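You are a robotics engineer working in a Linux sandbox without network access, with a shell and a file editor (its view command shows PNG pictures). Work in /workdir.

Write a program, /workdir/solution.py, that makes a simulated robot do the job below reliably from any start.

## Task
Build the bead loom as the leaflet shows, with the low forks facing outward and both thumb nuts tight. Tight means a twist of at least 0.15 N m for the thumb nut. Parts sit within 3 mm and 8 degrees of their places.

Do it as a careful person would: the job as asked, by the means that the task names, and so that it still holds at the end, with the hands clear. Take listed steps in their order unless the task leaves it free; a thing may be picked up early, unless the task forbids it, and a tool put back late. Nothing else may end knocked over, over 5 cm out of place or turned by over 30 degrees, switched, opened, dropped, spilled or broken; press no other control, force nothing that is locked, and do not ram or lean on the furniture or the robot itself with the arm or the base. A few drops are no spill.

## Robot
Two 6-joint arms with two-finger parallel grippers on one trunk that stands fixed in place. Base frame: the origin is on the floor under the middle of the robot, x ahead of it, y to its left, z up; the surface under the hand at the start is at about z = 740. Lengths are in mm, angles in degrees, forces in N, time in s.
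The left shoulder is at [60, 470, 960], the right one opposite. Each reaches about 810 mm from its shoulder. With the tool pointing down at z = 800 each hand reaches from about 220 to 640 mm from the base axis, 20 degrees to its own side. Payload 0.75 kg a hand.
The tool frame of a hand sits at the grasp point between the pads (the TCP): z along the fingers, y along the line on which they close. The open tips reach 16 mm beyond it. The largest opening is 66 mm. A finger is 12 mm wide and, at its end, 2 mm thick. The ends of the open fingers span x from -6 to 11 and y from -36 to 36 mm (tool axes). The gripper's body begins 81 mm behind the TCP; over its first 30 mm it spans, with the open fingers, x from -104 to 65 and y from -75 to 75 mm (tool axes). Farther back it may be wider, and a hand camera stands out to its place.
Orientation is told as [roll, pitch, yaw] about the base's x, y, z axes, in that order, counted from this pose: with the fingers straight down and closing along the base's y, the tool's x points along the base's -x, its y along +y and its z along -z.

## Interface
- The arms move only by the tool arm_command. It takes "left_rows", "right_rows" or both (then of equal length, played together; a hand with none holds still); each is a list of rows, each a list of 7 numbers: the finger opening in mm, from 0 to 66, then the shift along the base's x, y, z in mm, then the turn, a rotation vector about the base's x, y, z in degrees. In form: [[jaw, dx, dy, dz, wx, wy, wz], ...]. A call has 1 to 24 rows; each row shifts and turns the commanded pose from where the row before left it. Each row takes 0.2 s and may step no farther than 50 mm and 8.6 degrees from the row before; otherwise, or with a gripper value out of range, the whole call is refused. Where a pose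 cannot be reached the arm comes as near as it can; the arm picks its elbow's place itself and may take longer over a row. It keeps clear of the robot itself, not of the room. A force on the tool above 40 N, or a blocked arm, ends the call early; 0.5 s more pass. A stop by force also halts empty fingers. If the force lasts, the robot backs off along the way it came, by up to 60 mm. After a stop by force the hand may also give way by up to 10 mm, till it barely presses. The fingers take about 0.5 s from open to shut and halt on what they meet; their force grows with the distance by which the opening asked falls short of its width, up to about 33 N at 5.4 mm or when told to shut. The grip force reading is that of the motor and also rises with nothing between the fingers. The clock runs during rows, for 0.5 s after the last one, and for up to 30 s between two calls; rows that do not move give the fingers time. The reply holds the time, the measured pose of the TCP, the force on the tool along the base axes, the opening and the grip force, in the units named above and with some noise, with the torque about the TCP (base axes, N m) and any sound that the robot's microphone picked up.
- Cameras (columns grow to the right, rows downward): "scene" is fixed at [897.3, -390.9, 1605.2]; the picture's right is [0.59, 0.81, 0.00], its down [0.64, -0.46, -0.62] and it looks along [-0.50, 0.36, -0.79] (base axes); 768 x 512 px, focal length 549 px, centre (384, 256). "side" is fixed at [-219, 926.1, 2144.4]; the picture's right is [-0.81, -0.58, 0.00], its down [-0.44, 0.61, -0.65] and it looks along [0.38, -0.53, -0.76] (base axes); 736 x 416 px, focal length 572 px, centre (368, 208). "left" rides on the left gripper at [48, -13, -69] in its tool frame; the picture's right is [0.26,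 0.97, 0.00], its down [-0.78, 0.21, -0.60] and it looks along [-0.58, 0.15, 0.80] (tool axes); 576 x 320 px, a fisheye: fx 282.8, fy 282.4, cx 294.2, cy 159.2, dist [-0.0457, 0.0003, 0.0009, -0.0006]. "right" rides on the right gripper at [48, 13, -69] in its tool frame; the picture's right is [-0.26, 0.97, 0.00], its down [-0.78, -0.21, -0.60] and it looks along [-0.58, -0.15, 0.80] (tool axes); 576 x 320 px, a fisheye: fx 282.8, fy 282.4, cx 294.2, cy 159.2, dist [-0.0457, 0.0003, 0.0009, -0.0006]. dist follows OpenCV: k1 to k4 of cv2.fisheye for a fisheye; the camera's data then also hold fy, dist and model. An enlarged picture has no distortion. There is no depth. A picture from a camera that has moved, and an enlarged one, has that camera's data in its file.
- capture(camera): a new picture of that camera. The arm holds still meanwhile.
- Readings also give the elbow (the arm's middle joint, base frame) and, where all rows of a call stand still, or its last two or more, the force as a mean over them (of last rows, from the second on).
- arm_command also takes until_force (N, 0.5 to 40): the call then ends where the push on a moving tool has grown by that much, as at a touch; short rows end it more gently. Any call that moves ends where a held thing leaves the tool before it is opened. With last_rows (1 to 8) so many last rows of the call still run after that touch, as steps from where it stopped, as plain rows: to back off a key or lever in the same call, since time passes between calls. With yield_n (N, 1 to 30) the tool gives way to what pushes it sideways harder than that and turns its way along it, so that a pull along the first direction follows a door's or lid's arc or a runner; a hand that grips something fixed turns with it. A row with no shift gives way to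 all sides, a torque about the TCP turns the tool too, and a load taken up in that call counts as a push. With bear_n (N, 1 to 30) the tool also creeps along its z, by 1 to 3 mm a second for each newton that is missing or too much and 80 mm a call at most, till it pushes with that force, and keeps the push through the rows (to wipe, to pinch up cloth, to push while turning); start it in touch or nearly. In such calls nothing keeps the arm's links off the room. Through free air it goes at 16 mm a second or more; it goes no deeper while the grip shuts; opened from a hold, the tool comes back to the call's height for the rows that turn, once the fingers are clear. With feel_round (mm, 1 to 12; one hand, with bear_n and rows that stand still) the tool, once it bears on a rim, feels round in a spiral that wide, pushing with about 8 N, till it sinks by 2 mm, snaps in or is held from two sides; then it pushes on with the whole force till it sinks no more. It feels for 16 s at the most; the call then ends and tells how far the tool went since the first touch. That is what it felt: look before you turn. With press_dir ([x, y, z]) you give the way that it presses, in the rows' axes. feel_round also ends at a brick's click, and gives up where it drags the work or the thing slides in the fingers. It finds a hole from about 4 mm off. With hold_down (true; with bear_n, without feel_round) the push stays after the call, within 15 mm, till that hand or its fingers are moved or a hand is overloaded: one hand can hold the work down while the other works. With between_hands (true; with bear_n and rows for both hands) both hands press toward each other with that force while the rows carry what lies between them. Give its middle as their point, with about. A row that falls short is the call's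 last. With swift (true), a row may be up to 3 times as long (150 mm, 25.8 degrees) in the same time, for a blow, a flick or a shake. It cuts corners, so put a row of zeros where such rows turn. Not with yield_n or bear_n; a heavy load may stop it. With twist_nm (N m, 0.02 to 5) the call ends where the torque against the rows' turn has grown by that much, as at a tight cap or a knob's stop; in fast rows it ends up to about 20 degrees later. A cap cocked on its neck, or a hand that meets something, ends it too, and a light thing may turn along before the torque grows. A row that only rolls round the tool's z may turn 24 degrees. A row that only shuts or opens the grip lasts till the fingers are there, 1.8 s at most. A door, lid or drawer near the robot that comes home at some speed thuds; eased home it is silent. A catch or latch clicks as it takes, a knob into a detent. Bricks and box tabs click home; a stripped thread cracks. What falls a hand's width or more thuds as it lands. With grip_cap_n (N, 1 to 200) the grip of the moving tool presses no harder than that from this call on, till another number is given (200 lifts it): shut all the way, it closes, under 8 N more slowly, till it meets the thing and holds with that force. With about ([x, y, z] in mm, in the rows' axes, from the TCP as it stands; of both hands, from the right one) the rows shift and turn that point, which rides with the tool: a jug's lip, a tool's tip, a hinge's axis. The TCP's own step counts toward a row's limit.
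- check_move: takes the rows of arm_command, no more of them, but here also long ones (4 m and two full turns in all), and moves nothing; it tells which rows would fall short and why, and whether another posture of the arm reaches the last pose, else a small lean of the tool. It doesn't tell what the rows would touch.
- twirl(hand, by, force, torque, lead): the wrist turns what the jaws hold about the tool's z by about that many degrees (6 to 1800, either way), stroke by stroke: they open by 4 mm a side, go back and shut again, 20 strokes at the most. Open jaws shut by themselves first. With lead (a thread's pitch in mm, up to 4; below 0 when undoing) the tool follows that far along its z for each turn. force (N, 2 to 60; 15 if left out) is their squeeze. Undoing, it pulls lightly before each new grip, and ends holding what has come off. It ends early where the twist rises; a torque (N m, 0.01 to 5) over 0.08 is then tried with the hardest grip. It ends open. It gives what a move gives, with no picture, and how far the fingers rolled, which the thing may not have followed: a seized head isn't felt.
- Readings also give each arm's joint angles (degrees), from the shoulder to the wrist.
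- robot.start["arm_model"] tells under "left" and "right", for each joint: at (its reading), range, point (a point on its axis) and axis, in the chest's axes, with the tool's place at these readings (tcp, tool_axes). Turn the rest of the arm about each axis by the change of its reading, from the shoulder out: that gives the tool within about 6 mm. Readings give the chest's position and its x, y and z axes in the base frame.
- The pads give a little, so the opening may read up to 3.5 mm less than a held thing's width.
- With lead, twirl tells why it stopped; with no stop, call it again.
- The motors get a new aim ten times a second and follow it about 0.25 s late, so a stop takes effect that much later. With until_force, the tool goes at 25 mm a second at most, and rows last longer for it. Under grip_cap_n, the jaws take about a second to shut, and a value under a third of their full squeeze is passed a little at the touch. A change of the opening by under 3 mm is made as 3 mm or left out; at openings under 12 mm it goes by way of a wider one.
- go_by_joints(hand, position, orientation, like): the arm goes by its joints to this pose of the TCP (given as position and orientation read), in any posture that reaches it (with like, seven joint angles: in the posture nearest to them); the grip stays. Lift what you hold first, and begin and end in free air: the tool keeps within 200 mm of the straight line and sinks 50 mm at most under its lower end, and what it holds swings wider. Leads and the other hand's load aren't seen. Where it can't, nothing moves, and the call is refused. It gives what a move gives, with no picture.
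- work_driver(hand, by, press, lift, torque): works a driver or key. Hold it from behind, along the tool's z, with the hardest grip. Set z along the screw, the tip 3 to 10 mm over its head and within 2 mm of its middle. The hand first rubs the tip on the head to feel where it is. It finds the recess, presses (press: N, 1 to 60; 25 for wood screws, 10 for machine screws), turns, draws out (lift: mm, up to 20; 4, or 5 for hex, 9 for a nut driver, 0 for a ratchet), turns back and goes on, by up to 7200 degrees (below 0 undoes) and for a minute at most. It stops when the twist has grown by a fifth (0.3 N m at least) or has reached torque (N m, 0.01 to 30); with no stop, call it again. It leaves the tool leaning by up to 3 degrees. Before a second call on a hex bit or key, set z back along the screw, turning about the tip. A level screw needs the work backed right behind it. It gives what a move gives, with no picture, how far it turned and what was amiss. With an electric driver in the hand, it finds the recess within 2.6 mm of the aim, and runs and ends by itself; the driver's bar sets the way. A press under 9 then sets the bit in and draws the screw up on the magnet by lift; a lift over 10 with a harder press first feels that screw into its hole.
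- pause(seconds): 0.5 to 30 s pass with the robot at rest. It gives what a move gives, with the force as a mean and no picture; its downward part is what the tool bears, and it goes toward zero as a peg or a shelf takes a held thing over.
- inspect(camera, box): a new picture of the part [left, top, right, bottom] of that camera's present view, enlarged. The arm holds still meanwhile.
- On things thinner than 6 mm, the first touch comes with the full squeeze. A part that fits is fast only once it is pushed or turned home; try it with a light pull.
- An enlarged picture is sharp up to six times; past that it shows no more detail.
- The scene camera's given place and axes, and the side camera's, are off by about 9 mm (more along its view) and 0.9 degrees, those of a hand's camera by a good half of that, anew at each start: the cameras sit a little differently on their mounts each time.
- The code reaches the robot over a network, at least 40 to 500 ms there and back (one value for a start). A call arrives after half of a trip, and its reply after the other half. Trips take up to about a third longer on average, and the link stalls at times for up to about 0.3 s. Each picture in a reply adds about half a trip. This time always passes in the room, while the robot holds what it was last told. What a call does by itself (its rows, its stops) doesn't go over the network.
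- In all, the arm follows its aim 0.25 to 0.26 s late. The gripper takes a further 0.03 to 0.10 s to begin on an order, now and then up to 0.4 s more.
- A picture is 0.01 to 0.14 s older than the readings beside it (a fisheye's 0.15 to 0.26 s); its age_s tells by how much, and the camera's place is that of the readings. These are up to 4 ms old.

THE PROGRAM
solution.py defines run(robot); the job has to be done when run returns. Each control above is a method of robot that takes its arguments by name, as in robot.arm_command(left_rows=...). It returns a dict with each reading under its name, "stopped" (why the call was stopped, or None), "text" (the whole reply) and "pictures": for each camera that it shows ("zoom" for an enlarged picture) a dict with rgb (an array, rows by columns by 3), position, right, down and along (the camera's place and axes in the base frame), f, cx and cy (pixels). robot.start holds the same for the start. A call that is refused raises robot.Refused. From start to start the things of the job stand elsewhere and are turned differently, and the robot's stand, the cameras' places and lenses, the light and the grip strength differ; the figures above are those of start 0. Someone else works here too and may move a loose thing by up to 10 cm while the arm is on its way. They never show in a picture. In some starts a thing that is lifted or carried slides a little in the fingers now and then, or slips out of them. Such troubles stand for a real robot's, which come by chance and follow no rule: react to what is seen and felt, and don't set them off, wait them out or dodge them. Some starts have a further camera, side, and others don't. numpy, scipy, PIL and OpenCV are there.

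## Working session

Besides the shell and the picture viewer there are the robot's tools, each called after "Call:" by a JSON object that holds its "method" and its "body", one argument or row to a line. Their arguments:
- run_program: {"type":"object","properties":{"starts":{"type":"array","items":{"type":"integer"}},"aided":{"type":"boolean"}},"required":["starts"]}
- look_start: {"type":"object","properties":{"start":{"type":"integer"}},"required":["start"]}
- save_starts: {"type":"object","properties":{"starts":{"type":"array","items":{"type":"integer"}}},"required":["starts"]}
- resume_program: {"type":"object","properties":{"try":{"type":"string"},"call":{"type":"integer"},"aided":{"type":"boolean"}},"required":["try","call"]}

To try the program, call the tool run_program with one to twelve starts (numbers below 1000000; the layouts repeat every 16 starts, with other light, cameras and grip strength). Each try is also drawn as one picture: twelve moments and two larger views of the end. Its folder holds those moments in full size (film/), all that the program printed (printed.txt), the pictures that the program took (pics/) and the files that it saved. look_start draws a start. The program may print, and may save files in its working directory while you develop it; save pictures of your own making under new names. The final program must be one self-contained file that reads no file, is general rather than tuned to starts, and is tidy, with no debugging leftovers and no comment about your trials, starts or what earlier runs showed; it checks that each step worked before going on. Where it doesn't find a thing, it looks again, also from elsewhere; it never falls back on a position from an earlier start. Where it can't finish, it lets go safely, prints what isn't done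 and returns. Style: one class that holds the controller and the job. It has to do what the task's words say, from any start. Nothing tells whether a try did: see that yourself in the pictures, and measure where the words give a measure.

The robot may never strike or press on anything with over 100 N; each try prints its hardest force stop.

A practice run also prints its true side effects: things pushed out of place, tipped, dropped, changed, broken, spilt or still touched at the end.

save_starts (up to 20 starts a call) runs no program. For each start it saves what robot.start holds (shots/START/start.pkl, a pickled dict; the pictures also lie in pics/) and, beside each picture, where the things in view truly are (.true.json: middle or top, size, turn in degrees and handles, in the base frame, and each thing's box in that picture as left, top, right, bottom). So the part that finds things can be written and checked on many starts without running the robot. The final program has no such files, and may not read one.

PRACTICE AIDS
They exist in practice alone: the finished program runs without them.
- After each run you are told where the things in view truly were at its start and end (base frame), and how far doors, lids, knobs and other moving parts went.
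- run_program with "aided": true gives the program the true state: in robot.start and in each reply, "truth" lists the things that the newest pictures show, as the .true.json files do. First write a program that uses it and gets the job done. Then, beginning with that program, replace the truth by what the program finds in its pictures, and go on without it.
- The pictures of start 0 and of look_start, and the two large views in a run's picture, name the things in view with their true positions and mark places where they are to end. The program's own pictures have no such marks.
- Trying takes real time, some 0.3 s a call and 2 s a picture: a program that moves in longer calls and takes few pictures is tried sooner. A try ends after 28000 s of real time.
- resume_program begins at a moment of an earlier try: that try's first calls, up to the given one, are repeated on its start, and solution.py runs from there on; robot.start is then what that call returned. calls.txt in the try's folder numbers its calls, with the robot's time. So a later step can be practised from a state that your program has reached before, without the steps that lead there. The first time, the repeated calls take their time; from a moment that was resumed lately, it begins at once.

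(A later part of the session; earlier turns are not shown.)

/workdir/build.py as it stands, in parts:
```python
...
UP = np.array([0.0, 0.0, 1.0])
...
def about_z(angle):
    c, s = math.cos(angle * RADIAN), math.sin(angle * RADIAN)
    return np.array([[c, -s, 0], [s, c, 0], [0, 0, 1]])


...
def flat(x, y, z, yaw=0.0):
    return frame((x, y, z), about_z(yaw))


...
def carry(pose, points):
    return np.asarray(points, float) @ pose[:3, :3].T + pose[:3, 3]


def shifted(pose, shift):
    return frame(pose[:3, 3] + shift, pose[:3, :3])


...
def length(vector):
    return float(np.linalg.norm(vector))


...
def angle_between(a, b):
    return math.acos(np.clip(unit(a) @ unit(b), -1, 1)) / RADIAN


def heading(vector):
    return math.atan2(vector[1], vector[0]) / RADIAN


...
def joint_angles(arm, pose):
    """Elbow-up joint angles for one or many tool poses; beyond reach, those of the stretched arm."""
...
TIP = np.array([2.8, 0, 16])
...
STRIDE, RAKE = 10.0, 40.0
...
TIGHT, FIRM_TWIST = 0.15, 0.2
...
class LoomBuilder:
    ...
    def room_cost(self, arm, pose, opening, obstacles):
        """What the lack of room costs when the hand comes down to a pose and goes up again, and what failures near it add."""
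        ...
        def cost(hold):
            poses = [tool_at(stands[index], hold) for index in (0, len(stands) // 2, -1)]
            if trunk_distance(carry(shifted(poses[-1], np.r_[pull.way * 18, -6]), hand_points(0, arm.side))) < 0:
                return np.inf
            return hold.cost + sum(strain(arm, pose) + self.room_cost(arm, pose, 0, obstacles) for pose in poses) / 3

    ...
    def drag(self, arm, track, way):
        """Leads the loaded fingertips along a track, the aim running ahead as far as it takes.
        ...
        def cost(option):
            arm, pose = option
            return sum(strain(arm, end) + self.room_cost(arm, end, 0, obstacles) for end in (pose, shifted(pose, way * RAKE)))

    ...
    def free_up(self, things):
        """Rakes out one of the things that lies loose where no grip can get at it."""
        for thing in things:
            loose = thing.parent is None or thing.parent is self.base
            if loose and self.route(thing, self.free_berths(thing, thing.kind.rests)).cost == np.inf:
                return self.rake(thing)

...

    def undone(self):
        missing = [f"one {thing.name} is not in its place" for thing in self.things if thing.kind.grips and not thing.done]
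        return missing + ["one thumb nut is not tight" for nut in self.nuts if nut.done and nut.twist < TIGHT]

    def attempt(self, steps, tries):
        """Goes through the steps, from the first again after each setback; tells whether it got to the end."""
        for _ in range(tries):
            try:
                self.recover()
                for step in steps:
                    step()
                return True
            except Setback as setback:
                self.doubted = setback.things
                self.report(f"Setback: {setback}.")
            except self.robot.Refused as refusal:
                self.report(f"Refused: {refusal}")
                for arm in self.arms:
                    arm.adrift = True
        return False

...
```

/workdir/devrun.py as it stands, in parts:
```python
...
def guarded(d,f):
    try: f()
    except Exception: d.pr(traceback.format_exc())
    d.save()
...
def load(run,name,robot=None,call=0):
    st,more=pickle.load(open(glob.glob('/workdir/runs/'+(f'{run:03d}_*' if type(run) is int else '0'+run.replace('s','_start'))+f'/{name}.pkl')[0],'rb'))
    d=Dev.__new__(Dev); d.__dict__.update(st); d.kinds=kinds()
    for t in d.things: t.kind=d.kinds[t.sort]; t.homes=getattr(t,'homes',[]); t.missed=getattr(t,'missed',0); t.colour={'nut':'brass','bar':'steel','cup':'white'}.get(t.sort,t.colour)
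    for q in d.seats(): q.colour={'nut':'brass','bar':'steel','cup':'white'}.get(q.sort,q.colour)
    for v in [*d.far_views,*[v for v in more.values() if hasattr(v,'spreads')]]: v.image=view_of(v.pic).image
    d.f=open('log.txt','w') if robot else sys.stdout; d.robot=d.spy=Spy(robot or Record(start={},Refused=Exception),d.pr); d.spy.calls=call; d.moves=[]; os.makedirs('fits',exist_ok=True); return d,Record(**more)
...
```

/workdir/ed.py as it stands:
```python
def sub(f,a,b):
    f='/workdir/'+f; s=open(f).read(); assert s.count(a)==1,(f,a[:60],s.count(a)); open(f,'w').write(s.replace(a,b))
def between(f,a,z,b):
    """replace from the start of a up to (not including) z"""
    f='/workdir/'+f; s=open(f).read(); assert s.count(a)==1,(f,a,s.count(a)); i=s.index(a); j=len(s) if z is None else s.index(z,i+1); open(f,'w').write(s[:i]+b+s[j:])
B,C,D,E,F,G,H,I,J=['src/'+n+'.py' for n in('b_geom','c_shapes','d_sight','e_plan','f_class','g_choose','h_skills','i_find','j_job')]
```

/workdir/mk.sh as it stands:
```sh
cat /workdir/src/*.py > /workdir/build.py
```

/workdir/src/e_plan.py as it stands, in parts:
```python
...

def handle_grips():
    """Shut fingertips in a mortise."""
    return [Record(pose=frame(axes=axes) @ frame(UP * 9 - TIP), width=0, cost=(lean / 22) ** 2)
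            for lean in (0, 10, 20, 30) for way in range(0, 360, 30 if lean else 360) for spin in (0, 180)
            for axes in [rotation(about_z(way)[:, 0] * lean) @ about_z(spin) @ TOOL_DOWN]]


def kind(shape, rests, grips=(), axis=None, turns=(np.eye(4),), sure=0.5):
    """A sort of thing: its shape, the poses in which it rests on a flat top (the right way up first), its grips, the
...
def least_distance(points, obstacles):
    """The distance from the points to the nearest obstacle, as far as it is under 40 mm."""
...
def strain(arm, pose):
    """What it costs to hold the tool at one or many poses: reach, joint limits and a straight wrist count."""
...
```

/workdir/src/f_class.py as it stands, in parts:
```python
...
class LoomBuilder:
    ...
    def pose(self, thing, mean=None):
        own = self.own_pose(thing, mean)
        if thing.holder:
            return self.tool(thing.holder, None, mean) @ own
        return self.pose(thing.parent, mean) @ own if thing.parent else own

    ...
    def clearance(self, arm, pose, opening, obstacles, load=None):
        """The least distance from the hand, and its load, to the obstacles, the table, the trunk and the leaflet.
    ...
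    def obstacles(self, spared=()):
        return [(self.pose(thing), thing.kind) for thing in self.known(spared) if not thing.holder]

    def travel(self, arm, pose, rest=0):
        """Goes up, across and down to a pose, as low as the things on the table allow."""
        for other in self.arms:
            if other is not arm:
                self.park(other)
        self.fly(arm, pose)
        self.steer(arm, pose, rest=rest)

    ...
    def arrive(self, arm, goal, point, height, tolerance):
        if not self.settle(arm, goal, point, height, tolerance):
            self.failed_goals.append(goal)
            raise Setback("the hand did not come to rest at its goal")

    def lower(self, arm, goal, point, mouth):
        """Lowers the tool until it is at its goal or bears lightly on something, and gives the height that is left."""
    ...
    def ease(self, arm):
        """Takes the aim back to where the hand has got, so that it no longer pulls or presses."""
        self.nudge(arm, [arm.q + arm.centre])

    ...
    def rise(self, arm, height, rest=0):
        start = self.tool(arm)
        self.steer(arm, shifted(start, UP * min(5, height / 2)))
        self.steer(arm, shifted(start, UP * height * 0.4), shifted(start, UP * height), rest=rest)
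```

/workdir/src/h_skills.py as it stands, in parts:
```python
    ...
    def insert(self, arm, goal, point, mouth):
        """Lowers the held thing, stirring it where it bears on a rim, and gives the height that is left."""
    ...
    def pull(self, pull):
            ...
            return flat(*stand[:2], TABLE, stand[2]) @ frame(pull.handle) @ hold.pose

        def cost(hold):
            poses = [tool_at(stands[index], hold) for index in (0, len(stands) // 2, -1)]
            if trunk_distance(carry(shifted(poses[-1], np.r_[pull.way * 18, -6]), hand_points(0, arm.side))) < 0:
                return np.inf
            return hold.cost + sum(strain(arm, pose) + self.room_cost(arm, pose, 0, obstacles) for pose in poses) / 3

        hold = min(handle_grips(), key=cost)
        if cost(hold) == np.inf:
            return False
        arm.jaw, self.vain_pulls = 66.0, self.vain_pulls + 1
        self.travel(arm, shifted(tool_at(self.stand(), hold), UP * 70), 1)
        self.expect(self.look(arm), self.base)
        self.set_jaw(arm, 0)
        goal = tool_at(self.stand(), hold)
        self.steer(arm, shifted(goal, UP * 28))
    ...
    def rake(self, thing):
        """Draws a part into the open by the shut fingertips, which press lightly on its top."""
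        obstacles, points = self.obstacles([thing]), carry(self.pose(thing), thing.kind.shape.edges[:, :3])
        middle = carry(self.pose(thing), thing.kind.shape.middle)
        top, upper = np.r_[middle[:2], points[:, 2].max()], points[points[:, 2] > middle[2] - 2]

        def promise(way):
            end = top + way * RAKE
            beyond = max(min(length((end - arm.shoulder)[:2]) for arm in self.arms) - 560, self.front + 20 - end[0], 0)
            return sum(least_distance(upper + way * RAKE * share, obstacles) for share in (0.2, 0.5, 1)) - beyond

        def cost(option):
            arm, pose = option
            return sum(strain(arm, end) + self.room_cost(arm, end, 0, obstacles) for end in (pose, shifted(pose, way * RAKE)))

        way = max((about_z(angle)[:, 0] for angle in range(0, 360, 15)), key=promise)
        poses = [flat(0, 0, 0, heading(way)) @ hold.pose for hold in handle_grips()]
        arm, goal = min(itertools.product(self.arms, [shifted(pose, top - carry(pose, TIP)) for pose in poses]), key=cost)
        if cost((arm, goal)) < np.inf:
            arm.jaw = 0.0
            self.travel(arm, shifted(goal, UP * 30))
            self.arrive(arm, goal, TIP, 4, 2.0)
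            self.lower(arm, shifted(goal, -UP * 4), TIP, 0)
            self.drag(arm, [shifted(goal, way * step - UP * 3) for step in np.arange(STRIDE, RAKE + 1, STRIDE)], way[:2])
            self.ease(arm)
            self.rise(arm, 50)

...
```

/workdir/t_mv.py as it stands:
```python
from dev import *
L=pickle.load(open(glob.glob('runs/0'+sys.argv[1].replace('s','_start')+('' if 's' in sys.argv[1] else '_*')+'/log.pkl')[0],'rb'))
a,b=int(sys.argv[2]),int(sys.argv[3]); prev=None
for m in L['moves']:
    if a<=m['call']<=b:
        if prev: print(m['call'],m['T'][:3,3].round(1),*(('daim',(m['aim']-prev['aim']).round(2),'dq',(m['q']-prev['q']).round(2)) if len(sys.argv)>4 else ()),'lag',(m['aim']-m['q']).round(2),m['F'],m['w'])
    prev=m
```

Call:
{"method": "run_program", "body": {
  "starts": [47,55,46,41,51,42],
  "aided": true
}}

```text
start 47: the program ran to its end; ended at 1574 s after 891 calls; force stops 0; side effects: none; picture: runs/054_start47/film.png
truly, at the start (base frame, mm): loom base middle [438.0, 86.0, 773.0], turned -13.0 degrees; loom upright middle [583.0, 374.0, 790.0], turned -106.0 degrees; loom upright middle [514.0, 393.0, 790.0], turned -106.0 degrees; loom upright middle [557.0, 281.0, 790.0], turned -106.0 degrees; loom upright middle [488.0, 301.0, 790.0], turned -106.0 degrees; warp roller middle [480.0, -174.0, 761.0], turned -90.0 degrees; spring bar middle [480.0, -224.0, 759.0], turned -90.0 degrees; warp roller middle [480.0, -274.0, 761.0], turned -90.0 degrees; spring bar middle [480.0, -324.0, 759.0], turned -90.0 degrees; teal thread spool middle [272.0, 361.0, 758.0], turned -152.0 degrees; red thread spool middle [326.0, -333.0, 758.0], turned 48.0 degrees; bead cup middle [599.0, -98.0, 754.0],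 turned 104.0 degrees; thumb nut middle [417.0, 501.0, 746.0], turned -33.0 degrees; thumb nut middle [329.0, -180.0, 746.0], turned 35.0 degrees; white earring box middle [372.0, -768.0, 753.0], turned -94.0 degrees; parts block middle [536.0, 341.0, 749.0], turned -106.0 degrees
truly, at the end (base frame, mm): loom base middle [386.0, 73.0, 773.0], turned -2.0 degrees; loom upright middle [511.0, 49.0, 792.0], turned -2.0 degrees; loom upright middle [259.0, 57.0, 792.0], turned 178.0 degrees; loom upright middle [263.0, 157.0, 792.0], turned 178.0 degrees; loom upright middle [515.0, 149.0, 792.0], turned -2.0 degrees; warp roller middle [526.0, 99.0, 791.0], turned -2.0 degrees; spring bar middle [278.0, 107.0, 827.0], turned -2.0 degrees; warp roller middle [248.0, 109.0, 791.0], turned -2.0 degrees; spring bar middle [497.0, 101.0, 827.0], turned 178.0 degrees; teal thread spool middle [317.0, 13.0, 778.0], turned 100.0 degrees; red thread spool middle [382.0, 12.0, 778.0], turned -170.0 degrees; bead cup middle [450.0, 11.0, 767.0], turned 166.0 degrees; thumb nut middle [382.0, 11.0, 802.0], turned 6.0 degrees; thumb nut middle [316.0, 13.0, 802.0], turned 158.0 degrees; white earring box middle [372.0, -768.0, 753.0], turned -94.0 degrees; teal bracelet box middle [285.0, -880.0, 753.0], turned -88.0 degrees
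The loom is built.

start 55: the program ran to its end; ended at 1401 s after 964 calls; force stops 0; side effects: none; picture: runs/054_start55/film.png
truly, at the start (base frame, mm): loom base middle [561.0, -33.0, 773.0], turned -98.0 degrees; loom upright middle [594.0, 304.0, 790.0], turned -83.0 degrees; loom upright middle [522.0, 296.0, 790.0], turned -83.0 degrees; loom upright middle [605.0, 209.0, 790.0], turned -83.0 degrees; loom upright middle [534.0, 200.0, 790.0], turned -83.0 degrees; warp roller middle [585.0, -282.0, 761.0], turned -77.0 degrees; spring bar middle [597.0, -331.0, 759.0], turned -77.0 degrees; warp roller middle [608.0, -379.0, 761.0], turned -77.0 degrees; spring bar middle [620.0, -428.0, 759.0], turned -77.0 degrees; teal thread spool middle [674.0, 333.0, 758.0], turned 118.0 degrees; red thread spool middle [395.0, -80.0, 758.0], turned 54.0 degrees; bead cup middle [346.0, -368.0, 754.0], turned -105.0 degrees; thumb nut middle [348.0, 177.0, 746.0], turned 60.0 degrees; thumb nut middle [564.0, -515.0, 746.0], turned 177.0 degrees
truly, at the end (base frame, mm): loom base middle [409.0, -38.0, 773.0], turned -92.0 degrees; loom upright middle [394.0, 89.0, 792.0], turned 88.0 degrees; loom upright middle [495.0, 85.0, 792.0], turned 88.0 degrees; loom upright middle [385.0, -163.0, 792.0], turned -92.0 degrees; loom upright middle [484.0, -167.0, 792.0], turned -92.0 degrees; warp roller middle [433.0, -177.0, 791.0], turned -92.0 degrees; spring bar middle [445.0, 71.0, 827.0], turned -92.0 degrees; warp roller middle [444.0, 100.0, 791.0], turned -92.0 degrees; spring bar middle [436.0, -148.0, 827.0], turned -92.0 degrees; teal thread spool middle [350.0, 33.0, 778.0], turned -17.0 degrees; red thread spool middle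 [348.0, -34.0, 778.0], turned 57.0 degrees; bead cup middle [347.0, -102.0, 767.0], turned -62.0 degrees; thumb nut middle [350.0, 33.0, 802.0], turned 137.0 degrees; thumb nut middle [348.0, -33.0, 802.0], turned -23.0 degrees; white earring box middle [472.0, -868.0, 753.0], turned -94.0 degrees
The loom is built.

start 46: the program ran to its end; ended at 1553 s after 986 calls; force stops 0; side effects: none; picture: runs/054_start46/film.png
truly, at the start (base frame, mm): loom base middle [541.0, -8.0, 773.0], turned -92.0 degrees; loom upright middle [651.0, 354.0, 790.0], turned -106.0 degrees; loom upright middle [582.0, 374.0, 790.0], turned -106.0 degrees; loom upright middle [625.0, 262.0, 790.0], turned -106.0 degrees; loom upright middle [556.0, 282.0, 790.0], turned -106.0 degrees; warp roller middle [580.0, -260.0, 761.0], turned -114.0 degrees; spring bar middle [559.0, -306.0, 759.0], turned -114.0 degrees; warp roller middle [538.0, -351.0, 761.0], turned -114.0 degrees; spring bar middle [518.0, -397.0, 759.0], turned -114.0 degrees; teal thread spool middle [373.0, 257.0, 758.0], turned 74.0 degrees; red thread spool middle [407.0, -281.0, 758.0], turned -54.0 degrees; bead cup middle [692.0, -172.0, 754.0], turned 74.0 degrees; thumb nut middle [467.0, 387.0, 746.0], turned 16.0 degrees; thumb nut middle [391.0, -82.0, 746.0], turned -91.0 degrees; bar cradle middle [548.0, -329.0, 751.0], turned -114.0 degrees; parts block middle [605.0, 322.0, 749.0], turned -106.0 degrees
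truly, at the end (base frame, mm): loom base middle [398.0, -33.0, 773.0], turned -93.0 degrees; loom upright middle [372.0, -158.0, 792.0], turned -93.0 degrees; loom upright middle [485.0, 89.0, 792.0], turned 87.0 degrees; loom upright middle [385.0, 94.0, 792.0], turned 87.0 degrees; loom upright middle [472.0, -163.0, 792.0], turned -93.0 degrees; warp roller middle [437.0, 104.0, 791.0], turned -93.0 degrees; spring bar middle [424.0, -144.0, 827.0], turned -93.0 degrees; warp roller middle [422.0, -173.0, 791.0], turned -93.0 degrees; spring bar middle [435.0, 75.0, 827.0], turned -93.0 degrees; teal thread spool middle [340.0, 38.0, 778.0], turned 49.0 degrees; red thread spool middle [336.0, -28.0, 778.0], turned -20.0 degrees; bead cup middle [335.0, -95.0, 767.0], turned -157.0 degrees; thumb nut middle [340.0, 38.0, 802.0], turned 69.0 degrees; thumb nut middle [336.0, -28.0, 802.0], turned 20.0 degrees; white earring box middle [472.0, -818.0, 753.0], turned -94.0 degrees; teal bracelet box middle [385.0, -930.0, 753.0], turned -88.0 degrees
The loom is built.

start 41: the program ran to its end; ended at 1283 s after 928 calls; force stops 0; side effects: none; picture: runs/054_start41/film.png
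truly, at the start (base frame, mm): loom base middle [401.0, -8.0, 773.0], turned -92.0 degrees; loom upright middle [492.0, 377.0, 790.0], turned -91.0 degrees; loom upright middle [420.0, 378.0, 790.0], turned -91.0 degrees; loom upright middle [491.0, 281.0, 790.0], turned -91.0 degrees; loom upright middle [419.0, 282.0, 790.0], turned -91.0 degrees; warp roller middle [489.0, -250.0, 761.0], turned -108.0 degrees; spring bar middle [473.0, -298.0, 759.0], turned -108.0 degrees; warp roller middle [458.0, -345.0, 761.0], turned -108.0 degrees; spring bar middle [442.0, -393.0, 759.0], turned -108.0 degrees; teal thread spool middle [301.0, 212.0, 758.0], turned 159.0 degrees; red thread spool middle [556.0, -170.0, 758.0], turned -88.0 degrees; bead cup middle [274.0, -282.0, 754.0], turned -170.0 degrees; thumb nut middle [293.0, 324.0, 746.0], turned 46.0 degrees; thumb nut middle [267.0, -464.0, 746.0], turned -118.0 degrees; parts block middle [456.0, 334.0, 749.0], turned -91.0 degrees; bar cradle middle [465.0, -322.0, 751.0], turned -108.0 degrees
truly, at the end (base frame, mm): loom base middle [368.0, -24.0, 773.0], turned -82.0 degrees; loom upright middle [430.0, 112.0, 792.0], turned 98.0 degrees; loom upright middle [331.0, 98.0, 792.0], turned 98.0 degrees; loom upright middle [366.0, -151.0, 792.0], turned -82.0 degrees; loom upright middle [465.0, -138.0, 792.0], turned -82.0 degrees; warp roller middle [418.0, -157.0, 791.0], turned -82.0 degrees; spring bar middle [383.0, 89.0, 827.0], turned -82.0 degrees; warp roller middle [380.0, 118.0, 791.0], turned 98.0 degrees; spring bar middle [413.0, -128.0, 827.0], turned -82.0 degrees; teal thread spool middle [297.0, 35.0, 778.0], turned 136.0 degrees; red thread spool middle [306.0, -31.0, 778.0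], turned -62.0 degrees; bead cup middle [318.0, -97.0, 767.0], turned -163.0 degrees; thumb nut middle [297.0, 35.0, 802.0], turned 125.0 degrees; thumb nut middle [306.0, -31.0, 802.0], turned 38.0 degrees; white earring box middle [322.0, -818.0, 753.0], turned -94.0 degrees; red ring box middle [325.0, -900.0, 758.0], turned -85.0 degrees
The loom is built.

start 51: the program ran to its end; ended at 1186 s after 704 calls; force stops 0; side effects: none; picture: runs/054_start51/film.png
truly, at the start (base frame, mm): loom base middle [378.0, -14.0, 773.0], turned 94.0 degrees; loom upright middle [585.0, 336.0, 790.0], turned -64.0 degrees; loom upright middle [521.0, 304.0, 790.0], turned -64.0 degrees; loom upright middle [628.0, 250.0, 790.0], turned -64.0 degrees; loom upright middle [563.0, 218.0, 790.0], turned -64.0 degrees; warp roller middle [495.0, -248.0, 761.0], turned -82.0 degrees; spring bar middle [502.0, -297.0, 759.0], turned -82.0 degrees; warp roller middle [509.0, -347.0, 761.0], turned -82.0 degrees; spring bar middle [517.0, -396.0, 759.0], turned -82.0 degrees; teal thread spool middle [302.0, 219.0, 758.0], turned 23.0 degrees; red thread spool middle [591.0, -140.0, 758.0], turned -12.0 degrees; bead cup middle [326.0, -371.0, 754.0], turned -147.0 degrees; thumb nut middle [396.0, 224.0, 746.0], turned -76.0 degrees; thumb nut middle [383.0, -302.0, 746.0], turned 106.0 degrees; bar cradle middle [506.0, -323.0, 751.0], turned -82.0 degrees; parts block middle [572.0, 281.0, 749.0], turned -64.0 degrees
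truly, at the end (base frame, mm): loom base middle [356.0, -29.0, 773.0], turned 92.0 degrees; loom upright middle [585.0, 336.0, 790.0], turned -64.0 degrees; loom upright middle [521.0, 304.0, 790.0], turned -64.0 degrees; loom upright middle [628.0, 250.0, 790.0], turned -64.0 degrees; loom upright middle [563.0, 218.0, 790.0], turned -64.0 degrees; warp roller middle [495.0, -248.0, 761.0], turned -82.0 degrees; spring bar middle [502.0, -297.0, 759.0], turned -82.0 degrees; warp roller middle [509.0, -347.0, 761.0], turned -82.0 degrees; spring bar middle [517.0, -396.0, 759.0], turned -82.0 degrees; teal thread spool middle [421.0, -95.0, 778.0], turned -2.0 degrees; red thread spool middle [418.0, -30.0, 778.0], turned 54.0 degrees; bead cup middle [693.0, -110.0, 761.0], turned -14.0 degrees; thumb nut middle [420.0, -95.0, 802.0], turned 33.0 degrees; thumb nut middle [418.0, -29.0, 802.0], turned -107.0 degrees; white earring box middle [422.0, -818.0, 753.0], turned -94.0 degrees; teal bracelet box middle [335.0, -930.0, 753.0], turned -88.0 degrees
Setback: the red spool is not seen where it should be.
Setback: the thumb nut has left the fingers.
Setback: the bead cup has left the fingers.
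Setback: the bead cup does not get to its place.
Setback: the bead cup does not get to its place.
Setback: the bead cup does not get to its place.
Setback: the bead cup does not get to its place.
Setback: the bead cup does not get to its place.
Setback: the bead cup does not get to its place.
Setback: the bead cup does not get to its place.
Setback: the bead cup does not get to its place.
Setback: the bead cup does not get to its place.
Setback: the bead cup does not get to its place.
Setback: the bead cup does not get to its place.
Not done: one bead cup is not in its place; one upright is not in its place; one upright is not in its place; one upright is not in its place; one upright is not in its place; one warp roller is not in its place; one warp roller is not in its place; one spring bar is not in its place; one spring bar is not in its place

start 42: the program ran to its end; ended at 2089 s after 1304 calls; force stops 0; side effects: none; picture: runs/054_start42/film.png
truly, at the start (base frame, mm): loom base middle [472.0, 45.0, 773.0], turned 79.0 degrees; loom upright middle [602.0, 377.0, 790.0], turned -107.0 degrees; loom upright middle [533.0, 399.0, 790.0], turned -107.0 degrees; loom upright middle [574.0, 286.0, 790.0], turned -107.0 degrees; loom upright middle [505.0, 307.0, 790.0], turned -107.0 degrees; warp roller middle [513.0, -189.0, 761.0], turned -109.0 degrees; spring bar middle [496.0, -236.0, 759.0], turned -109.0 degrees; warp roller middle [480.0, -283.0, 761.0], turned -109.0 degrees; spring bar middle [464.0, -331.0, 759.0], turned -109.0 degrees; teal thread spool middle [428.0, 432.0, 758.0], turned 148.0 degrees; red thread spool middle [652.0, -131.0, 758.0], turned -63.0 degrees; bead cup middle [315.0, -306.0, 754.0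], turned -94.0 degrees; thumb nut middle [397.0, 342.0, 746.0], turned 60.0 degrees; thumb nut middle [303.0, -15.0, 746.0], turned 117.0 degrees; parts block middle [555.0, 346.0, 749.0], turned -107.0 degrees; bar cradle middle [488.0, -260.0, 751.0], turned -109.0 degrees
truly, at the end (base frame, mm): loom base middle [354.0, 135.0, 773.0], turned 96.0 degrees; loom upright middle [260.0, 251.0, 792.0], turned 96.0 degrees; loom upright middle [360.0, 262.0, 792.0], turned 96.0 degrees; loom upright middle [288.0, 1.0, 792.0], turned -84.0 degrees; loom upright middle [388.0, 12.0, 792.0], turned -84.0 degrees; warp roller middle [310.0, 269.0, 791.0], turned 96.0 degrees; spring bar middle [337.0, 23.0, 827.0], turned -84.0 degrees; warp roller middle [340.0, -7.0, 791.0], turned -84.0 degrees; spring bar middle [313.0, 240.0, 827.0], turned 96.0 degrees; teal thread spool middle [423.0, 74.0, 778.0], turned 111.0 degrees; red thread spool middle [415.0, 140.0, 778.0], turned -8.0 degrees; bead cup middle [406.0, 208.0, 767.0], turned 51.0 degrees; thumb nut middle [423.0, 74.0, 802.0], turned 179.0 degrees; thumb nut middle [415.0, 140.0, 802.0], turned 15.0 degrees; white earring box middle [422.0, -768.0, 753.0], turned -94.0 degrees; teal bracelet box middle [335.0, -880.0, 753.0], turned -88.0 degrees
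Setback: the bar cradle has moved.
Setback: the thumb nut is not seen where it should be.
Setback: the thumb nut has left the fingers.
Setback: the bead cup has left the fingers.
Setback: the upright has left the fingers.
Setback: the upright does not get to its place.
Setback: the spring bar has left the fingers.
The loom is built.
```

```bash
cd /workdir && grep -nE "DROP|RAKE|RECOG bead|REPORT|MOVE bead" runs/054_start51/log.txt | sed -n 1,22p | cut -c1-120; ls runs/054_start51/sb_* | xargs -n1 basename | tr '\n' ' '; ls runs/054_start51/fits/*.jpg | tail -3
```

```text
103:[60] RECOG bead cup True [ 331. -369.  755.] 55
114:[89] REPORT Setback: the red spool is not seen where it should be.
225:[384] DROP thumb nut [397. 161. 799.] u 0.25
226:[387] REPORT Setback: the thumb nut has left the fingers.
306:[579] MOVE bead cup [ 329. -370.  740.] right lean 18 w 42 cost 1.4 to seat [ 66. -60.  13.]
309:[592] DROP bead cup [432. -56. 840.] u 0.79
310:[595] REPORT Setback: the bead cup has left the fingers.
315:[603] RECOG bead cup False [432. -52. 854.] 130
331:[618] RECOG bead cup True [ 695. -107.  761.] 55
332:[618] RAKE bead cup [697. -92. 762.]
333:[618] REPORT Setback: the bead cup does not get to its place.
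337:[624] RECOG bead cup True [ 694. -106.  762.] 130
338:[624] RAKE bead cup [697. -92. 762.]
339:[624] REPORT Setback: the bead cup does not get to its place.
343:[634] RECOG bead cup True [ 693. -107.  762.] 130
344:[634] RAKE bead cup [696. -92. 762.]
345:[634] REPORT Setback: the bead cup does not get to its place.
349:[640] RECOG bead cup True [ 693. -107.  762.] 130
350:[640] RAKE bead cup [696. -93. 761.]
351:[640] REPORT Setback: the bead cup does not get to its place.
355:[646] RECOG bead cup True [ 693. -107.  761.] 130
356:[646] RAKE bead cup [696. -93. 761.]
sb_0.pkl sb_387.pkl sb_595.pkl sb_618.pkl sb_624.pkl sb_634.pkl sb_640.pkl sb_646.pkl sb_656.pkl sb_662.pkl sb_668.pkl sb_678.pkl sb_688.pkl sb_698.pkl sb_89.pkl runs/054_start51/fits/177.jpg
runs/054_start51/fits/178.jpg
runs/054_start51/fits/179.jpg
```

```bash
cd /workdir && cat > e53.py <<'EOF'
from ed import *
sub(E,'''def handle_grips():
    """Shut fingertips in a mortise."""''','''def tip_grips(most_lean):
    """Ways to bring the shut fingertips to a point, leaning to any side."""''')
sub(E,'for lean in (0, 10, 20, 30) for way','for lean in range(0, most_lean + 1, 10) for way')
sub(H,'min(handle_grips(), key=cost)','min(tip_grips(30), key=cost)')
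sub(H,'for hold in handle_grips()]','for hold in tip_grips(60)]')
between(J,'    def undone(self):','    def attempt(self','''    def undone(self):
        faults = [thing.name + " out of place" for thing in self.things if thing.kind.grips and not thing.done]
        faults += ["thumb nut not tight" for nut in self.nuts if nut.done and nut.twist < TIGHT]
        return [f"{faults.count(fault)} x {fault}" for fault in dict.fromkeys(faults)]

''')
EOF
python3 e53.py; sh mk.sh; sed -n '/def rake/,/def free_up/p' src/h_skills.py | head -30; cat > /tmp/t.py <<'EOF'
import sys; sys.path.insert(0,'/workdir')
from devrun import *
d,m=load('54s51','sb_618'); th=d.cup; print(d.pose(th).round(2),d.back,d.arms[1].hand,d.arms[1].upper+d.arms[1].fore)
obst=d.obstacles([th]); pts=carry(d.pose(th),th.kind.shape.edges[:,:3]); mid=carry(d.pose(th),th.kind.shape.middle); top=np.r_[mid[:2],pts[:,2].max()]
out=[]
for arm in d.arms:
  for h in tip_grips(60):
    p=shifted(h.pose,top-carry(h.pose,TIP)); s=strain(arm,p)
    if s<np.inf: out.append((float(s),arm.name,round(angle_between(p[:3,2],-UP)),round(heading(p[:2,2])),round(d.clearance(arm,p,0,obst),1),d.room_cost(arm,p,0,obst)))
for o in sorted(out)[:10]: print(o)
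EOF
python3 /tmp/t.py
```

```text
    def rake(self, thing):
        """Draws a part into the open by the shut fingertips, which press lightly on its top."""
        obstacles, points = self.obstacles([thing]), carry(self.pose(thing), thing.kind.shape.edges[:, :3])
        middle = carry(self.pose(thing), thing.kind.shape.middle)
        top, upper = np.r_[middle[:2], points[:, 2].max()], points[points[:, 2] > middle[2] - 2]

        def promise(way):
            end = top + way * RAKE
            beyond = max(min(length((end - arm.shoulder)[:2]) for arm in self.arms) - 560, self.front + 20 - end[0], 0)
            return sum(least_distance(upper + way * RAKE * share, obstacles) for share in (0.2, 0.5, 1)) - beyond

        def cost(option):
            arm, pose = option
            return sum(strain(arm, end) + self.room_cost(arm, end, 0, obstacles) for end in (pose, shifted(pose, way * RAKE)))

        way = max((about_z(angle)[:, 0] for angle in range(0, 360, 15)), key=promise)
        poses = [flat(0, 0, 0, heading(way)) @ hold.pose for hold in tip_grips(60)]
        arm, goal = min(itertools.product(self.arms, [shifted(pose, top - carry(pose, TIP)) for pose in poses]), key=cost)
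        if cost((arm, goal)) < np.inf:
            arm.jaw = 0.0
            self.travel(arm, shifted(goal, UP * 30))
            self.arrive(arm, goal, TIP, 4, 2.0)
            self.lower(arm, shifted(goal, -UP * 4), TIP, 0)
            self.drag(arm, [shifted(goal, way * step - UP * 3) for step in np.arange(STRIDE, RAKE + 1, STRIDE)], way[:2])
            self.ease(arm)
            self.rise(arm, 50)

    def free_up(self, things):
[[  0.     0.97  -0.22 697.31]
 [  0.    -0.22  -0.97 -92.21]
 [ -1.     0.    -0.   762.12]
 [  0.     0.     0.     1.  ]] 687.5899165156095 199.74631410867136 605.9117021765908
(2.0409794749282306, 'right', 50, 30, np.float64(8.3), np.float64(0.029512482603054543))
(2.304947250053584, 'right', 50, 30, np.float64(8.5), np.float64(0.02245565261021367))
(2.3891695640932538, 'right', 40, 30, np.float64(7.8), np.float64(0.049103301382313204))
```

```bash
cd /workdir && cat > solution.py <<'EOF'
import sys; sys.path.insert(0,'/workdir')
from devrun import *
def run(robot):
    d,_=load('54s51','sb_618',robot,618)
    guarded(d,d.build)
EOF
python3 -c "import solution"
```

```text
(no output)
```

Call:
{"method": "resume_program", "body": {
  "try": "054_start51",
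  "call": 618,
  "aided": true
}}

```text
start 51: the program ran to its end; ended at 1259 s after 126 calls; force stops 0; side effects: none; picture: runs/055_start51/film.png
truly, at the start (base frame, mm): loom base middle [378.0, -14.0, 773.0], turned 94.0 degrees; loom upright middle [585.0, 336.0, 790.0], turned -64.0 degrees; loom upright middle [521.0, 304.0, 790.0], turned -64.0 degrees; loom upright middle [628.0, 250.0, 790.0], turned -64.0 degrees; loom upright middle [563.0, 218.0, 790.0], turned -64.0 degrees; warp roller middle [495.0, -248.0, 761.0], turned -82.0 degrees; spring bar middle [502.0, -297.0, 759.0], turned -82.0 degrees; warp roller middle [509.0, -347.0, 761.0], turned -82.0 degrees; spring bar middle [517.0, -396.0, 759.0], turned -82.0 degrees; teal thread spool middle [302.0, 219.0, 758.0], turned 23.0 degrees; red thread spool middle [591.0, -140.0, 758.0], turned -12.0 degrees; bead cup middle [326.0, -371.0, 754.0], turned -147.0 degrees; thumb nut middle [396.0, 224.0, 746.0], turned -76.0 degrees; thumb nut middle [383.0, -302.0, 746.0], turned 106.0 degrees; bar cradle middle [506.0, -323.0, 751.0], turned -82.0 degrees; parts block middle [572.0, 281.0, 749.0], turned -64.0 degrees
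truly, at the end (base frame, mm): loom base middle [356.0, -29.0, 773.0], turned 92.0 degrees; loom upright middle [585.0, 336.0, 790.0], turned -64.0 degrees; loom upright middle [521.0, 304.0, 790.0], turned -64.0 degrees; loom upright middle [628.0, 250.0, 790.0], turned -64.0 degrees; loom upright middle [563.0, 218.0, 790.0], turned -64.0 degrees; warp roller middle [495.0, -248.0, 761.0], turned -82.0 degrees; spring bar middle [502.0, -297.0, 759.0], turned -82.0 degrees; warp roller middle [509.0, -347.0, 761.0], turned -82.0 degrees; spring bar middle [517.0, -396.0, 759.0], turned -82.0 degrees; teal thread spool middle [421.0, -95.0, 778.0], turned -2.0 degrees; red thread spool middle [418.0, -30.0, 778.0], turned 54.0 degrees; bead cup middle [693.0, -110.0, 761.0], turned -14.0 degrees; thumb nut middle [420.0, -95.0, 802.0], turned 33.0 degrees; thumb nut middle [418.0, -29.0, 802.0], turned -107.0 degrees; white earring box middle [422.0, -818.0, 753.0], turned -94.0 degrees; teal bracelet box middle [335.0, -930.0, 753.0], turned -88.0 degrees
Setback: the bead cup does not get to its place.
Setback: the bead cup does not get to its place.
Setback: the bead cup does not get to its place.
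Setback: the bead cup does not get to its place.
Setback: the bead cup does not get to its place.
Setback: the bead cup does not get to its place.
Setback: the bead cup does not get to its place.
Setback: the bead cup does not get to its place.
Setback: the bead cup does not get to its place.
Setback: the bead cup does not get to its place.
Setback: the bead cup does not get to its place.
Setback: the bead cup does not get to its place.
Setback: the bead cup does not get to its place.
Setback: the bead cup does not get to its place.
Not done: 1 x bead cup out of place; 4 x upright out of place; 2 x warp roller out of place; 2 x spring bar out of place
```

```bash
cd /workdir && sed -n 1,16p runs/055_start51/log.txt | cut -c1-140; cat >> /tmp/t.py <<'EOF'
upper=pts[pts[:,2]>mid[2]-2]
def promise(way):
    end = top + way * RAKE
    beyond = max(min(length((end - arm.shoulder)[:2]) for arm in d.arms) - 560, d.front + 20 - end[0], 0)
    return sum(least_distance(upper + way * RAKE * share, obst) for share in (0.2, 0.5, 1)) - beyond
way = max((about_z(angle)[:, 0] for angle in range(0, 360, 15)), key=promise); print(way,top)
out=[]
for arm in d.arms:
  for h in tip_grips(60):
    p=flat(0,0,0,heading(way))@h.pose; p=shifted(p,top-carry(p,TIP)); s=strain(arm,p)
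    if s<np.inf: out.append((float(s),arm.name,round(angle_between(p[:3,2],-UP)),round(heading(p[:2,2])),round(d.clearance(arm,p,0,obst),1),d.room_cost(arm,p,0,obst),strain(arm,shifted(p,way*RAKE)), d.room_cost(arm,shifted(p,way*RAKE),0,obst)))
for o in sorted(out)[:10]: print(o)
EOF
python3 /tmp/t.py | tail -6
```

```text
[621]   match bead cup pic1 close 1s 0.78@693,-106,22/59/t90 0.74@694,-106,22/59/t90 0.51@695,-105,21/-1/t90 0.44@695,-104,22/3/t90
[621]   fit160 pic1 bead cup score 0.74 proof 0.74 n 91 sur 1.5 [-0.1 -0.   1.3  0.2 -0.1  0. ]
[624]   fit161 pic2 bead cup score 0.79 proof 0.79 n 85 sur 1.8 [ 0.8 -0.5  0.8  0.2 -0.1 -0.8]
[624] RECOG bead cup True [ 694. -106.  762.] 130
[624] RAKE bead cup [697. -92. 762.]
[624] REPORT Setback: the bead cup does not get to its place.
[627]   match bead cup pic3 close 1s 0.81@693,-107,22/64/t90 0.75@694,-106,22/52/t90 0.52@695,-105,21/-3/t90 0.45@695,-105,22/29/t90
[627]   fit162 pic3 bead cup score 0.75 proof 0.75 n 95 sur 1.1 [-0.1 -0.1  1.   0.1 -0.1 -0.1]
[630]   fit163 pic4 bead cup score 0.79 proof 0.79 n 93 sur 1.6 [-0.  -1.3  0.3 -0.1 -0.  -0.5]
[630] RECOG bead cup True [ 694. -106.  762.] 130
[630] RAKE bead cup [697. -93. 762.]
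[630] REPORT Setback: the bead cup does not get to its place.
[637]   match bead cup pic5 close 1s 0.81@693,-107,22/69/t90 0.75@693,-106,22/40/t90 0.52@696,-105,21/179/t90 0.51@692,-103,20/-160/t90
[637]   fit164 pic5 bead cup score 0.75 proof 0.75 n 94 sur 1.1 [-0.1 -0.   1.   0.1 -0.1  0. ]
[640]   fit165 pic6 bead cup score 0.80 proof 0.80 n 79 sur 1.5 [ 0.2 -0.8  0.4  0.2 -0.1 -0.7]
[640] RECOG bead cup True [ 693. -107.  762.] 130
 [  0.     0.     0.     1.  ]] 687.5899165156095 199.74631410867136 605.9117021765908
(2.0409794749282306, 'right', 50, 30, np.float64(8.3), np.float64(0.029512482603054543))
(2.304947250053584, 'right', 50, 30, np.float64(8.5), np.float64(0.02245565261021367))
(2.3891695640932538, 'right', 40, 30, np.float64(7.8), np.float64(0.049103301382313204))
[-0.87 -0.5   0.  ] [ 694.05 -106.44  783.2 ]
(2.030345869777256, 'right', 50, 30, np.float64(9.0), np.float64(0.010602274908380949), array(inf), 0.0)
```

```bash
cd /workdir && cat > e54.py <<'EOF'
from ed import *
between(H,'        def cost(option):\n            arm, pose = option','    def free_up(self','''        def cost(option):
            arm, pose, span = option
            ends = (pose, shifted(pose, way * span))
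            return sum(strain(arm, end) + self.room_cost(arm, end, 0, obstacles) for end in ends) - span / 4

        way = max((about_z(angle)[:, 0] for angle in range(0, 360, 15)), key=promise)
        poses = [flat(0, 0, 0, heading(way)) @ hold.pose for hold in tip_grips(60)]
        poses = [shifted(pose, top - carry(pose, TIP)) for pose in poses]
        arm, goal, span = option = min(itertools.product(self.arms, poses, (RAKE, RAKE / 2)), key=cost)
        if cost(option) < np.inf:
            arm.jaw = 0.0
            self.travel(arm, shifted(goal, UP * 30))
            self.arrive(arm, goal, TIP, 4, 2.0)
            self.lower(arm, shifted(goal, -UP * 4), TIP, 0)
            self.drag(arm, [shifted(goal, way * step - UP * 3) for step in np.arange(STRIDE, span + 1, STRIDE)], way[:2])
            self.ease(arm)
            self.rise(arm, 50)

''')
EOF
python3 e54.py; sh mk.sh; cat >> /tmp/t.py <<'EOF'
print('---')
for arm in d.arms:
  for h in tip_grips(60):
    p=flat(0,0,0,heading(way))@h.pose; p=shifted(p,top-carry(p,TIP)); s=strain(arm,p)
    if s<np.inf: print([ (float(strain(arm,shifted(p,way*k))), joint_angles(arm,shifted(p,way*k)).round()) for k in (0,10,20,40)])
EOF
python3 /tmp/t.py | sed -n '/---/,$p'
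```

```text
---
[(2.030345869777256, array([30., 62., 52.,  1., 16., -1.])), (1.7742093490048894, array([30., 60., 57.,  1., 13., -1.])), (inf, array([30., 58., 61.,  1., 11., -1.])), (inf, array([30., 54., 70.,  2.,  7., -2.]))]
```

```bash
cd /workdir && cat > e55.py <<'EOF'
from ed import *
sub(E,'def tip_grips(most_lean):','def tip_grips(*leans):')
sub(E,'for lean in range(0, most_lean + 1, 10) for way','for lean in leans for way')
sub(H,'tip_grips(30)','tip_grips(0, 10, 20, 30)')
sub(H,'tip_grips(60)','tip_grips(0, 10, 20, 30, 38, 45, 52)')
EOF
python3 e55.py; sh mk.sh; awk 'length>130' build.py; python3 -c "import solution"
```

```text
(no output)
```

Call:
{"method": "resume_program", "body": {
  "try": "054_start51",
  "call": 618,
  "aided": true
}}

```text
start 51: the program ran to its end; ended at 1471 s after 364 calls; force stops 0; side effects: none; picture: runs/056_start51/film.png
truly, at the start (base frame, mm): loom base middle [378.0, -14.0, 773.0], turned 94.0 degrees; loom upright middle [585.0, 336.0, 790.0], turned -64.0 degrees; loom upright middle [521.0, 304.0, 790.0], turned -64.0 degrees; loom upright middle [628.0, 250.0, 790.0], turned -64.0 degrees; loom upright middle [563.0, 218.0, 790.0], turned -64.0 degrees; warp roller middle [495.0, -248.0, 761.0], turned -82.0 degrees; spring bar middle [502.0, -297.0, 759.0], turned -82.0 degrees; warp roller middle [509.0, -347.0, 761.0], turned -82.0 degrees; spring bar middle [517.0, -396.0, 759.0], turned -82.0 degrees; teal thread spool middle [302.0, 219.0, 758.0], turned 23.0 degrees; red thread spool middle [591.0, -140.0, 758.0], turned -12.0 degrees; bead cup middle [326.0, -371.0, 754.0], turned -147.0 degrees; thumb nut middle [396.0, 224.0, 746.0], turned -76.0 degrees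; thumb nut middle [383.0, -302.0, 746.0], turned 106.0 degrees; bar cradle middle [506.0, -323.0, 751.0], turned -82.0 degrees; parts block middle [572.0, 281.0, 749.0], turned -64.0 degrees
truly, at the end (base frame, mm): loom base middle [356.0, -29.0, 773.0], turned 92.0 degrees; loom upright middle [585.0, 336.0, 790.0], turned -64.0 degrees; loom upright middle [521.0, 304.0, 790.0], turned -64.0 degrees; loom upright middle [628.0, 250.0, 790.0], turned -64.0 degrees; loom upright middle [563.0, 218.0, 790.0], turned -64.0 degrees; warp roller middle [495.0, -248.0, 761.0], turned -82.0 degrees; spring bar middle [502.0, -297.0, 759.0], turned -82.0 degrees; warp roller middle [509.0, -347.0, 761.0], turned -82.0 degrees; spring bar middle [517.0, -396.0, 759.0], turned -82.0 degrees; teal thread spool middle [421.0, -95.0, 778.0], turned -2.0 degrees; red thread spool middle [418.0, -30.0, 778.0], turned 54.0 degrees; bead cup middle [676.0, -112.0, 761.0], turned -157.0 degrees; thumb nut middle [420.0, -95.0, 802.0], turned 33.0 degrees; thumb nut middle [418.0, -29.0, 802.0], turned -107.0 degrees
Setback: the bead cup does not get to its place.
Setback: the bead cup does not get to its place.
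Setback: the bead cup does not get to its place.
Setback: the bead cup does not get to its place.
Setback: the bead cup does not get to its place.
Setback: the bead cup does not get to its place.
Setback: the bead cup does not get to its place.
Setback: the bead cup does not get to its place.
Setback: the bead cup does not get to its place.
Setback: the bead cup does not get to its place.
Setback: the bead cup does not get to its place.
Setback: the bead cup does not get to its place.
Setback: the bead cup does not get to its place.
Setback: the bead cup does not get to its place.
Not done: 1 x bead cup out of place; 4 x upright out of place; 2 x warp roller out of place; 2 x spring bar out of place
```

```bash
cd /workdir && grep -vE "fit[0-9]|match|REPORT" runs/056_start51/log.txt | sed -n 1,22p | cut -c1-120; python3 t_mv.py 56s51 626 646 | cut -c1-170
```

```text
[624] RECOG bead cup True [ 694. -106.  762.] 130
[624] RAKE bead cup [696. -92. 762.]
[633]   settle 4 [0.18 3.51] rot [ 0.   0.7 -0.1] 7 calls
[637]   lower [2.49 7.22] F [-10.2  -5.2   7.6] 4 calls
[651] RECOG bead cup True [ 693. -106.  762.] 130
[651] RAKE bead cup [692. -91. 761.]
[658]   settle 4 [0.33 3.85] rot [0.4 0.2 0.1] 5 calls
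[662]   lower [3.23 7.68] F [4.  2.4 4.7] 4 calls
[678] RECOG bead cup True [ 689. -105.  761.] 130
[678] RAKE bead cup [672. -96. 762.]
[686]   settle 4 [1.71 1.49] rot [-0.1  0.3 -0.1] 6 calls
[690]   lower [1.73 5.04] F [-13.2  -8.7   7.3] 4 calls
[704] RECOG bead cup True [ 677. -110.  762.] 130
[704] RAKE bead cup [669. -97. 762.]
[712]   settle 4 [0.85 1.55] rot [-0.4  0.7 -0.1] 6 calls
[716]   lower [0.98 0.17] F [-11.4  -7.3   5.2] 4 calls
[730] RECOG bead cup True [ 674. -110.  762.] 130
[730] RAKE bead cup [677. -93. 762.]
[738]   settle 4 [0.12 4.37] rot [1.7 0.5 0.1] 6 calls
[743]   lower [3.01 5.59] F [-5.9 -2.7  8.2] 5 calls
[756] RECOG bead cup True [ 683. -107.  762.] 130
[756] RAKE bead cup [678. -92. 762.]
626 [ 679.6 -105.8  821.3] lag [ 0.51 -0.89 -0.2  -0.62 -0.68  0.88] [-7.8, -5.0, 3.9] 0.0
627 [ 686.1 -110.1  810.5] lag [-0.14 -0.91 -0.88 -0.39 -0.38  0.72] [-15.1, -9.0, 3.7] 0.0
628 [ 687.  -111.4  804.3] lag [-0.04 -1.12 -0.75 -0.16 -0.02  0.53] [-15.0, -10.1, 3.9] 0.0
629 [ 686.5 -110.2  803.7] lag [-0.04 -1.03 -0.61 -0.45 -0.02  0.49] [-13.5, -6.9, 2.8] 0.0
630 [ 685.7 -110.7  801.2] lag [-0.04 -1.   -0.57 -0.37 -0.16  0.34] [-15.9, -8.6, 2.5] 0.0
631 [ 686.9 -109.8  801.9] lag [-0.06 -1.18 -0.11 -0.31 -0.05 -0.1 ] [2.4, 0.7, 1.5] 0.0
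632 [ 686.1 -109.9  801.2] lag [-0.03 -1.03 -0.11 -0.74 -0.05  0.8 ] [-0.3, 1.1, 0.3] 0.0
633 [ 685.5 -110.9  799.7] lag [ 0.   -1.07  0.03 -0.79 -0.38  0.57] [-17.1, -9.4, 4.3] 0.0
634 [ 686.8 -111.2  799.8] lag [ 0.05 -1.    0.32 -0.52 -0.53  0.42] [-15.2, -8.7, 4.5] 0.0
635 [ 687.5 -110.6  799.7] lag [ 0.03 -0.93  0.55 -0.16 -0.44  0.17] [-5.0, -3.2, 4.7] 0.0
636 [ 687.7 -110.6  799.5] lag [ 0.06 -0.62  0.28 -0.06  0.09  0.22] [4.7, 3.1, 6.2] 0.0
637 [ 687.7 -110.7  799.3] lag [ 0.07 -0.35  0.2   0.24  0.32  0.08] [-10.2, -5.2, 7.6] 0.0
638 [ 679.7 -109.8  798.5] lag [-0.21 -0.84  1.21 -0.44  0.03  0.29] [9.6, 6.7, 4.9] 0.0
639 [ 679.8 -109.5  798.8] lag [ 0.1  -1.67 -0.04 -0.13 -0.06  0.2 ] [11.8, 7.2, -0.8] 0.0
640 [ 678.6 -110.6  798.8] lag [ 0.12 -2.77  0.52 -0.11 -0.55  0.33] [17.4, 9.4, -4.9] 0.0
641 [ 680.6 -109.2  855. ] lag [ 0.08 -2.   -1.08  0.21  0.46  0.05] [11.3, 6.2, -3.2] 0.0
642 [ 680.5 -109.   855.4] lag [ 0.2  -1.26 -1.47 -0.16  0.38  0.26] [1.2, 0.2, -1.0] 0.0
643 [ 680.3 -109.   855.3] lag [ 0.16 -1.32 -1.28  0.07  0.02  0.52] [-9.2, -6.2, -0.1] 0.0
644 [ 681.  -108.8  859.4] lag [ 0.18 -2.34 -1.33  0.    0.16  0.6 ] [-1.4, -0.7, -4.1] 0.0
645 [ 682.1 -107.5  891. ] lag [ 0.21 -2.97 -0.02 -0.4  -0.4   0.73] [-0.3, 0.2, -4.5] 0.0
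646 [ 631.5 -143.5  884.1] lag [-0.05 -2.39  0.3  -0.24 -0.04  0.78] [15.7, 8.3, -0.7] 65.8
```

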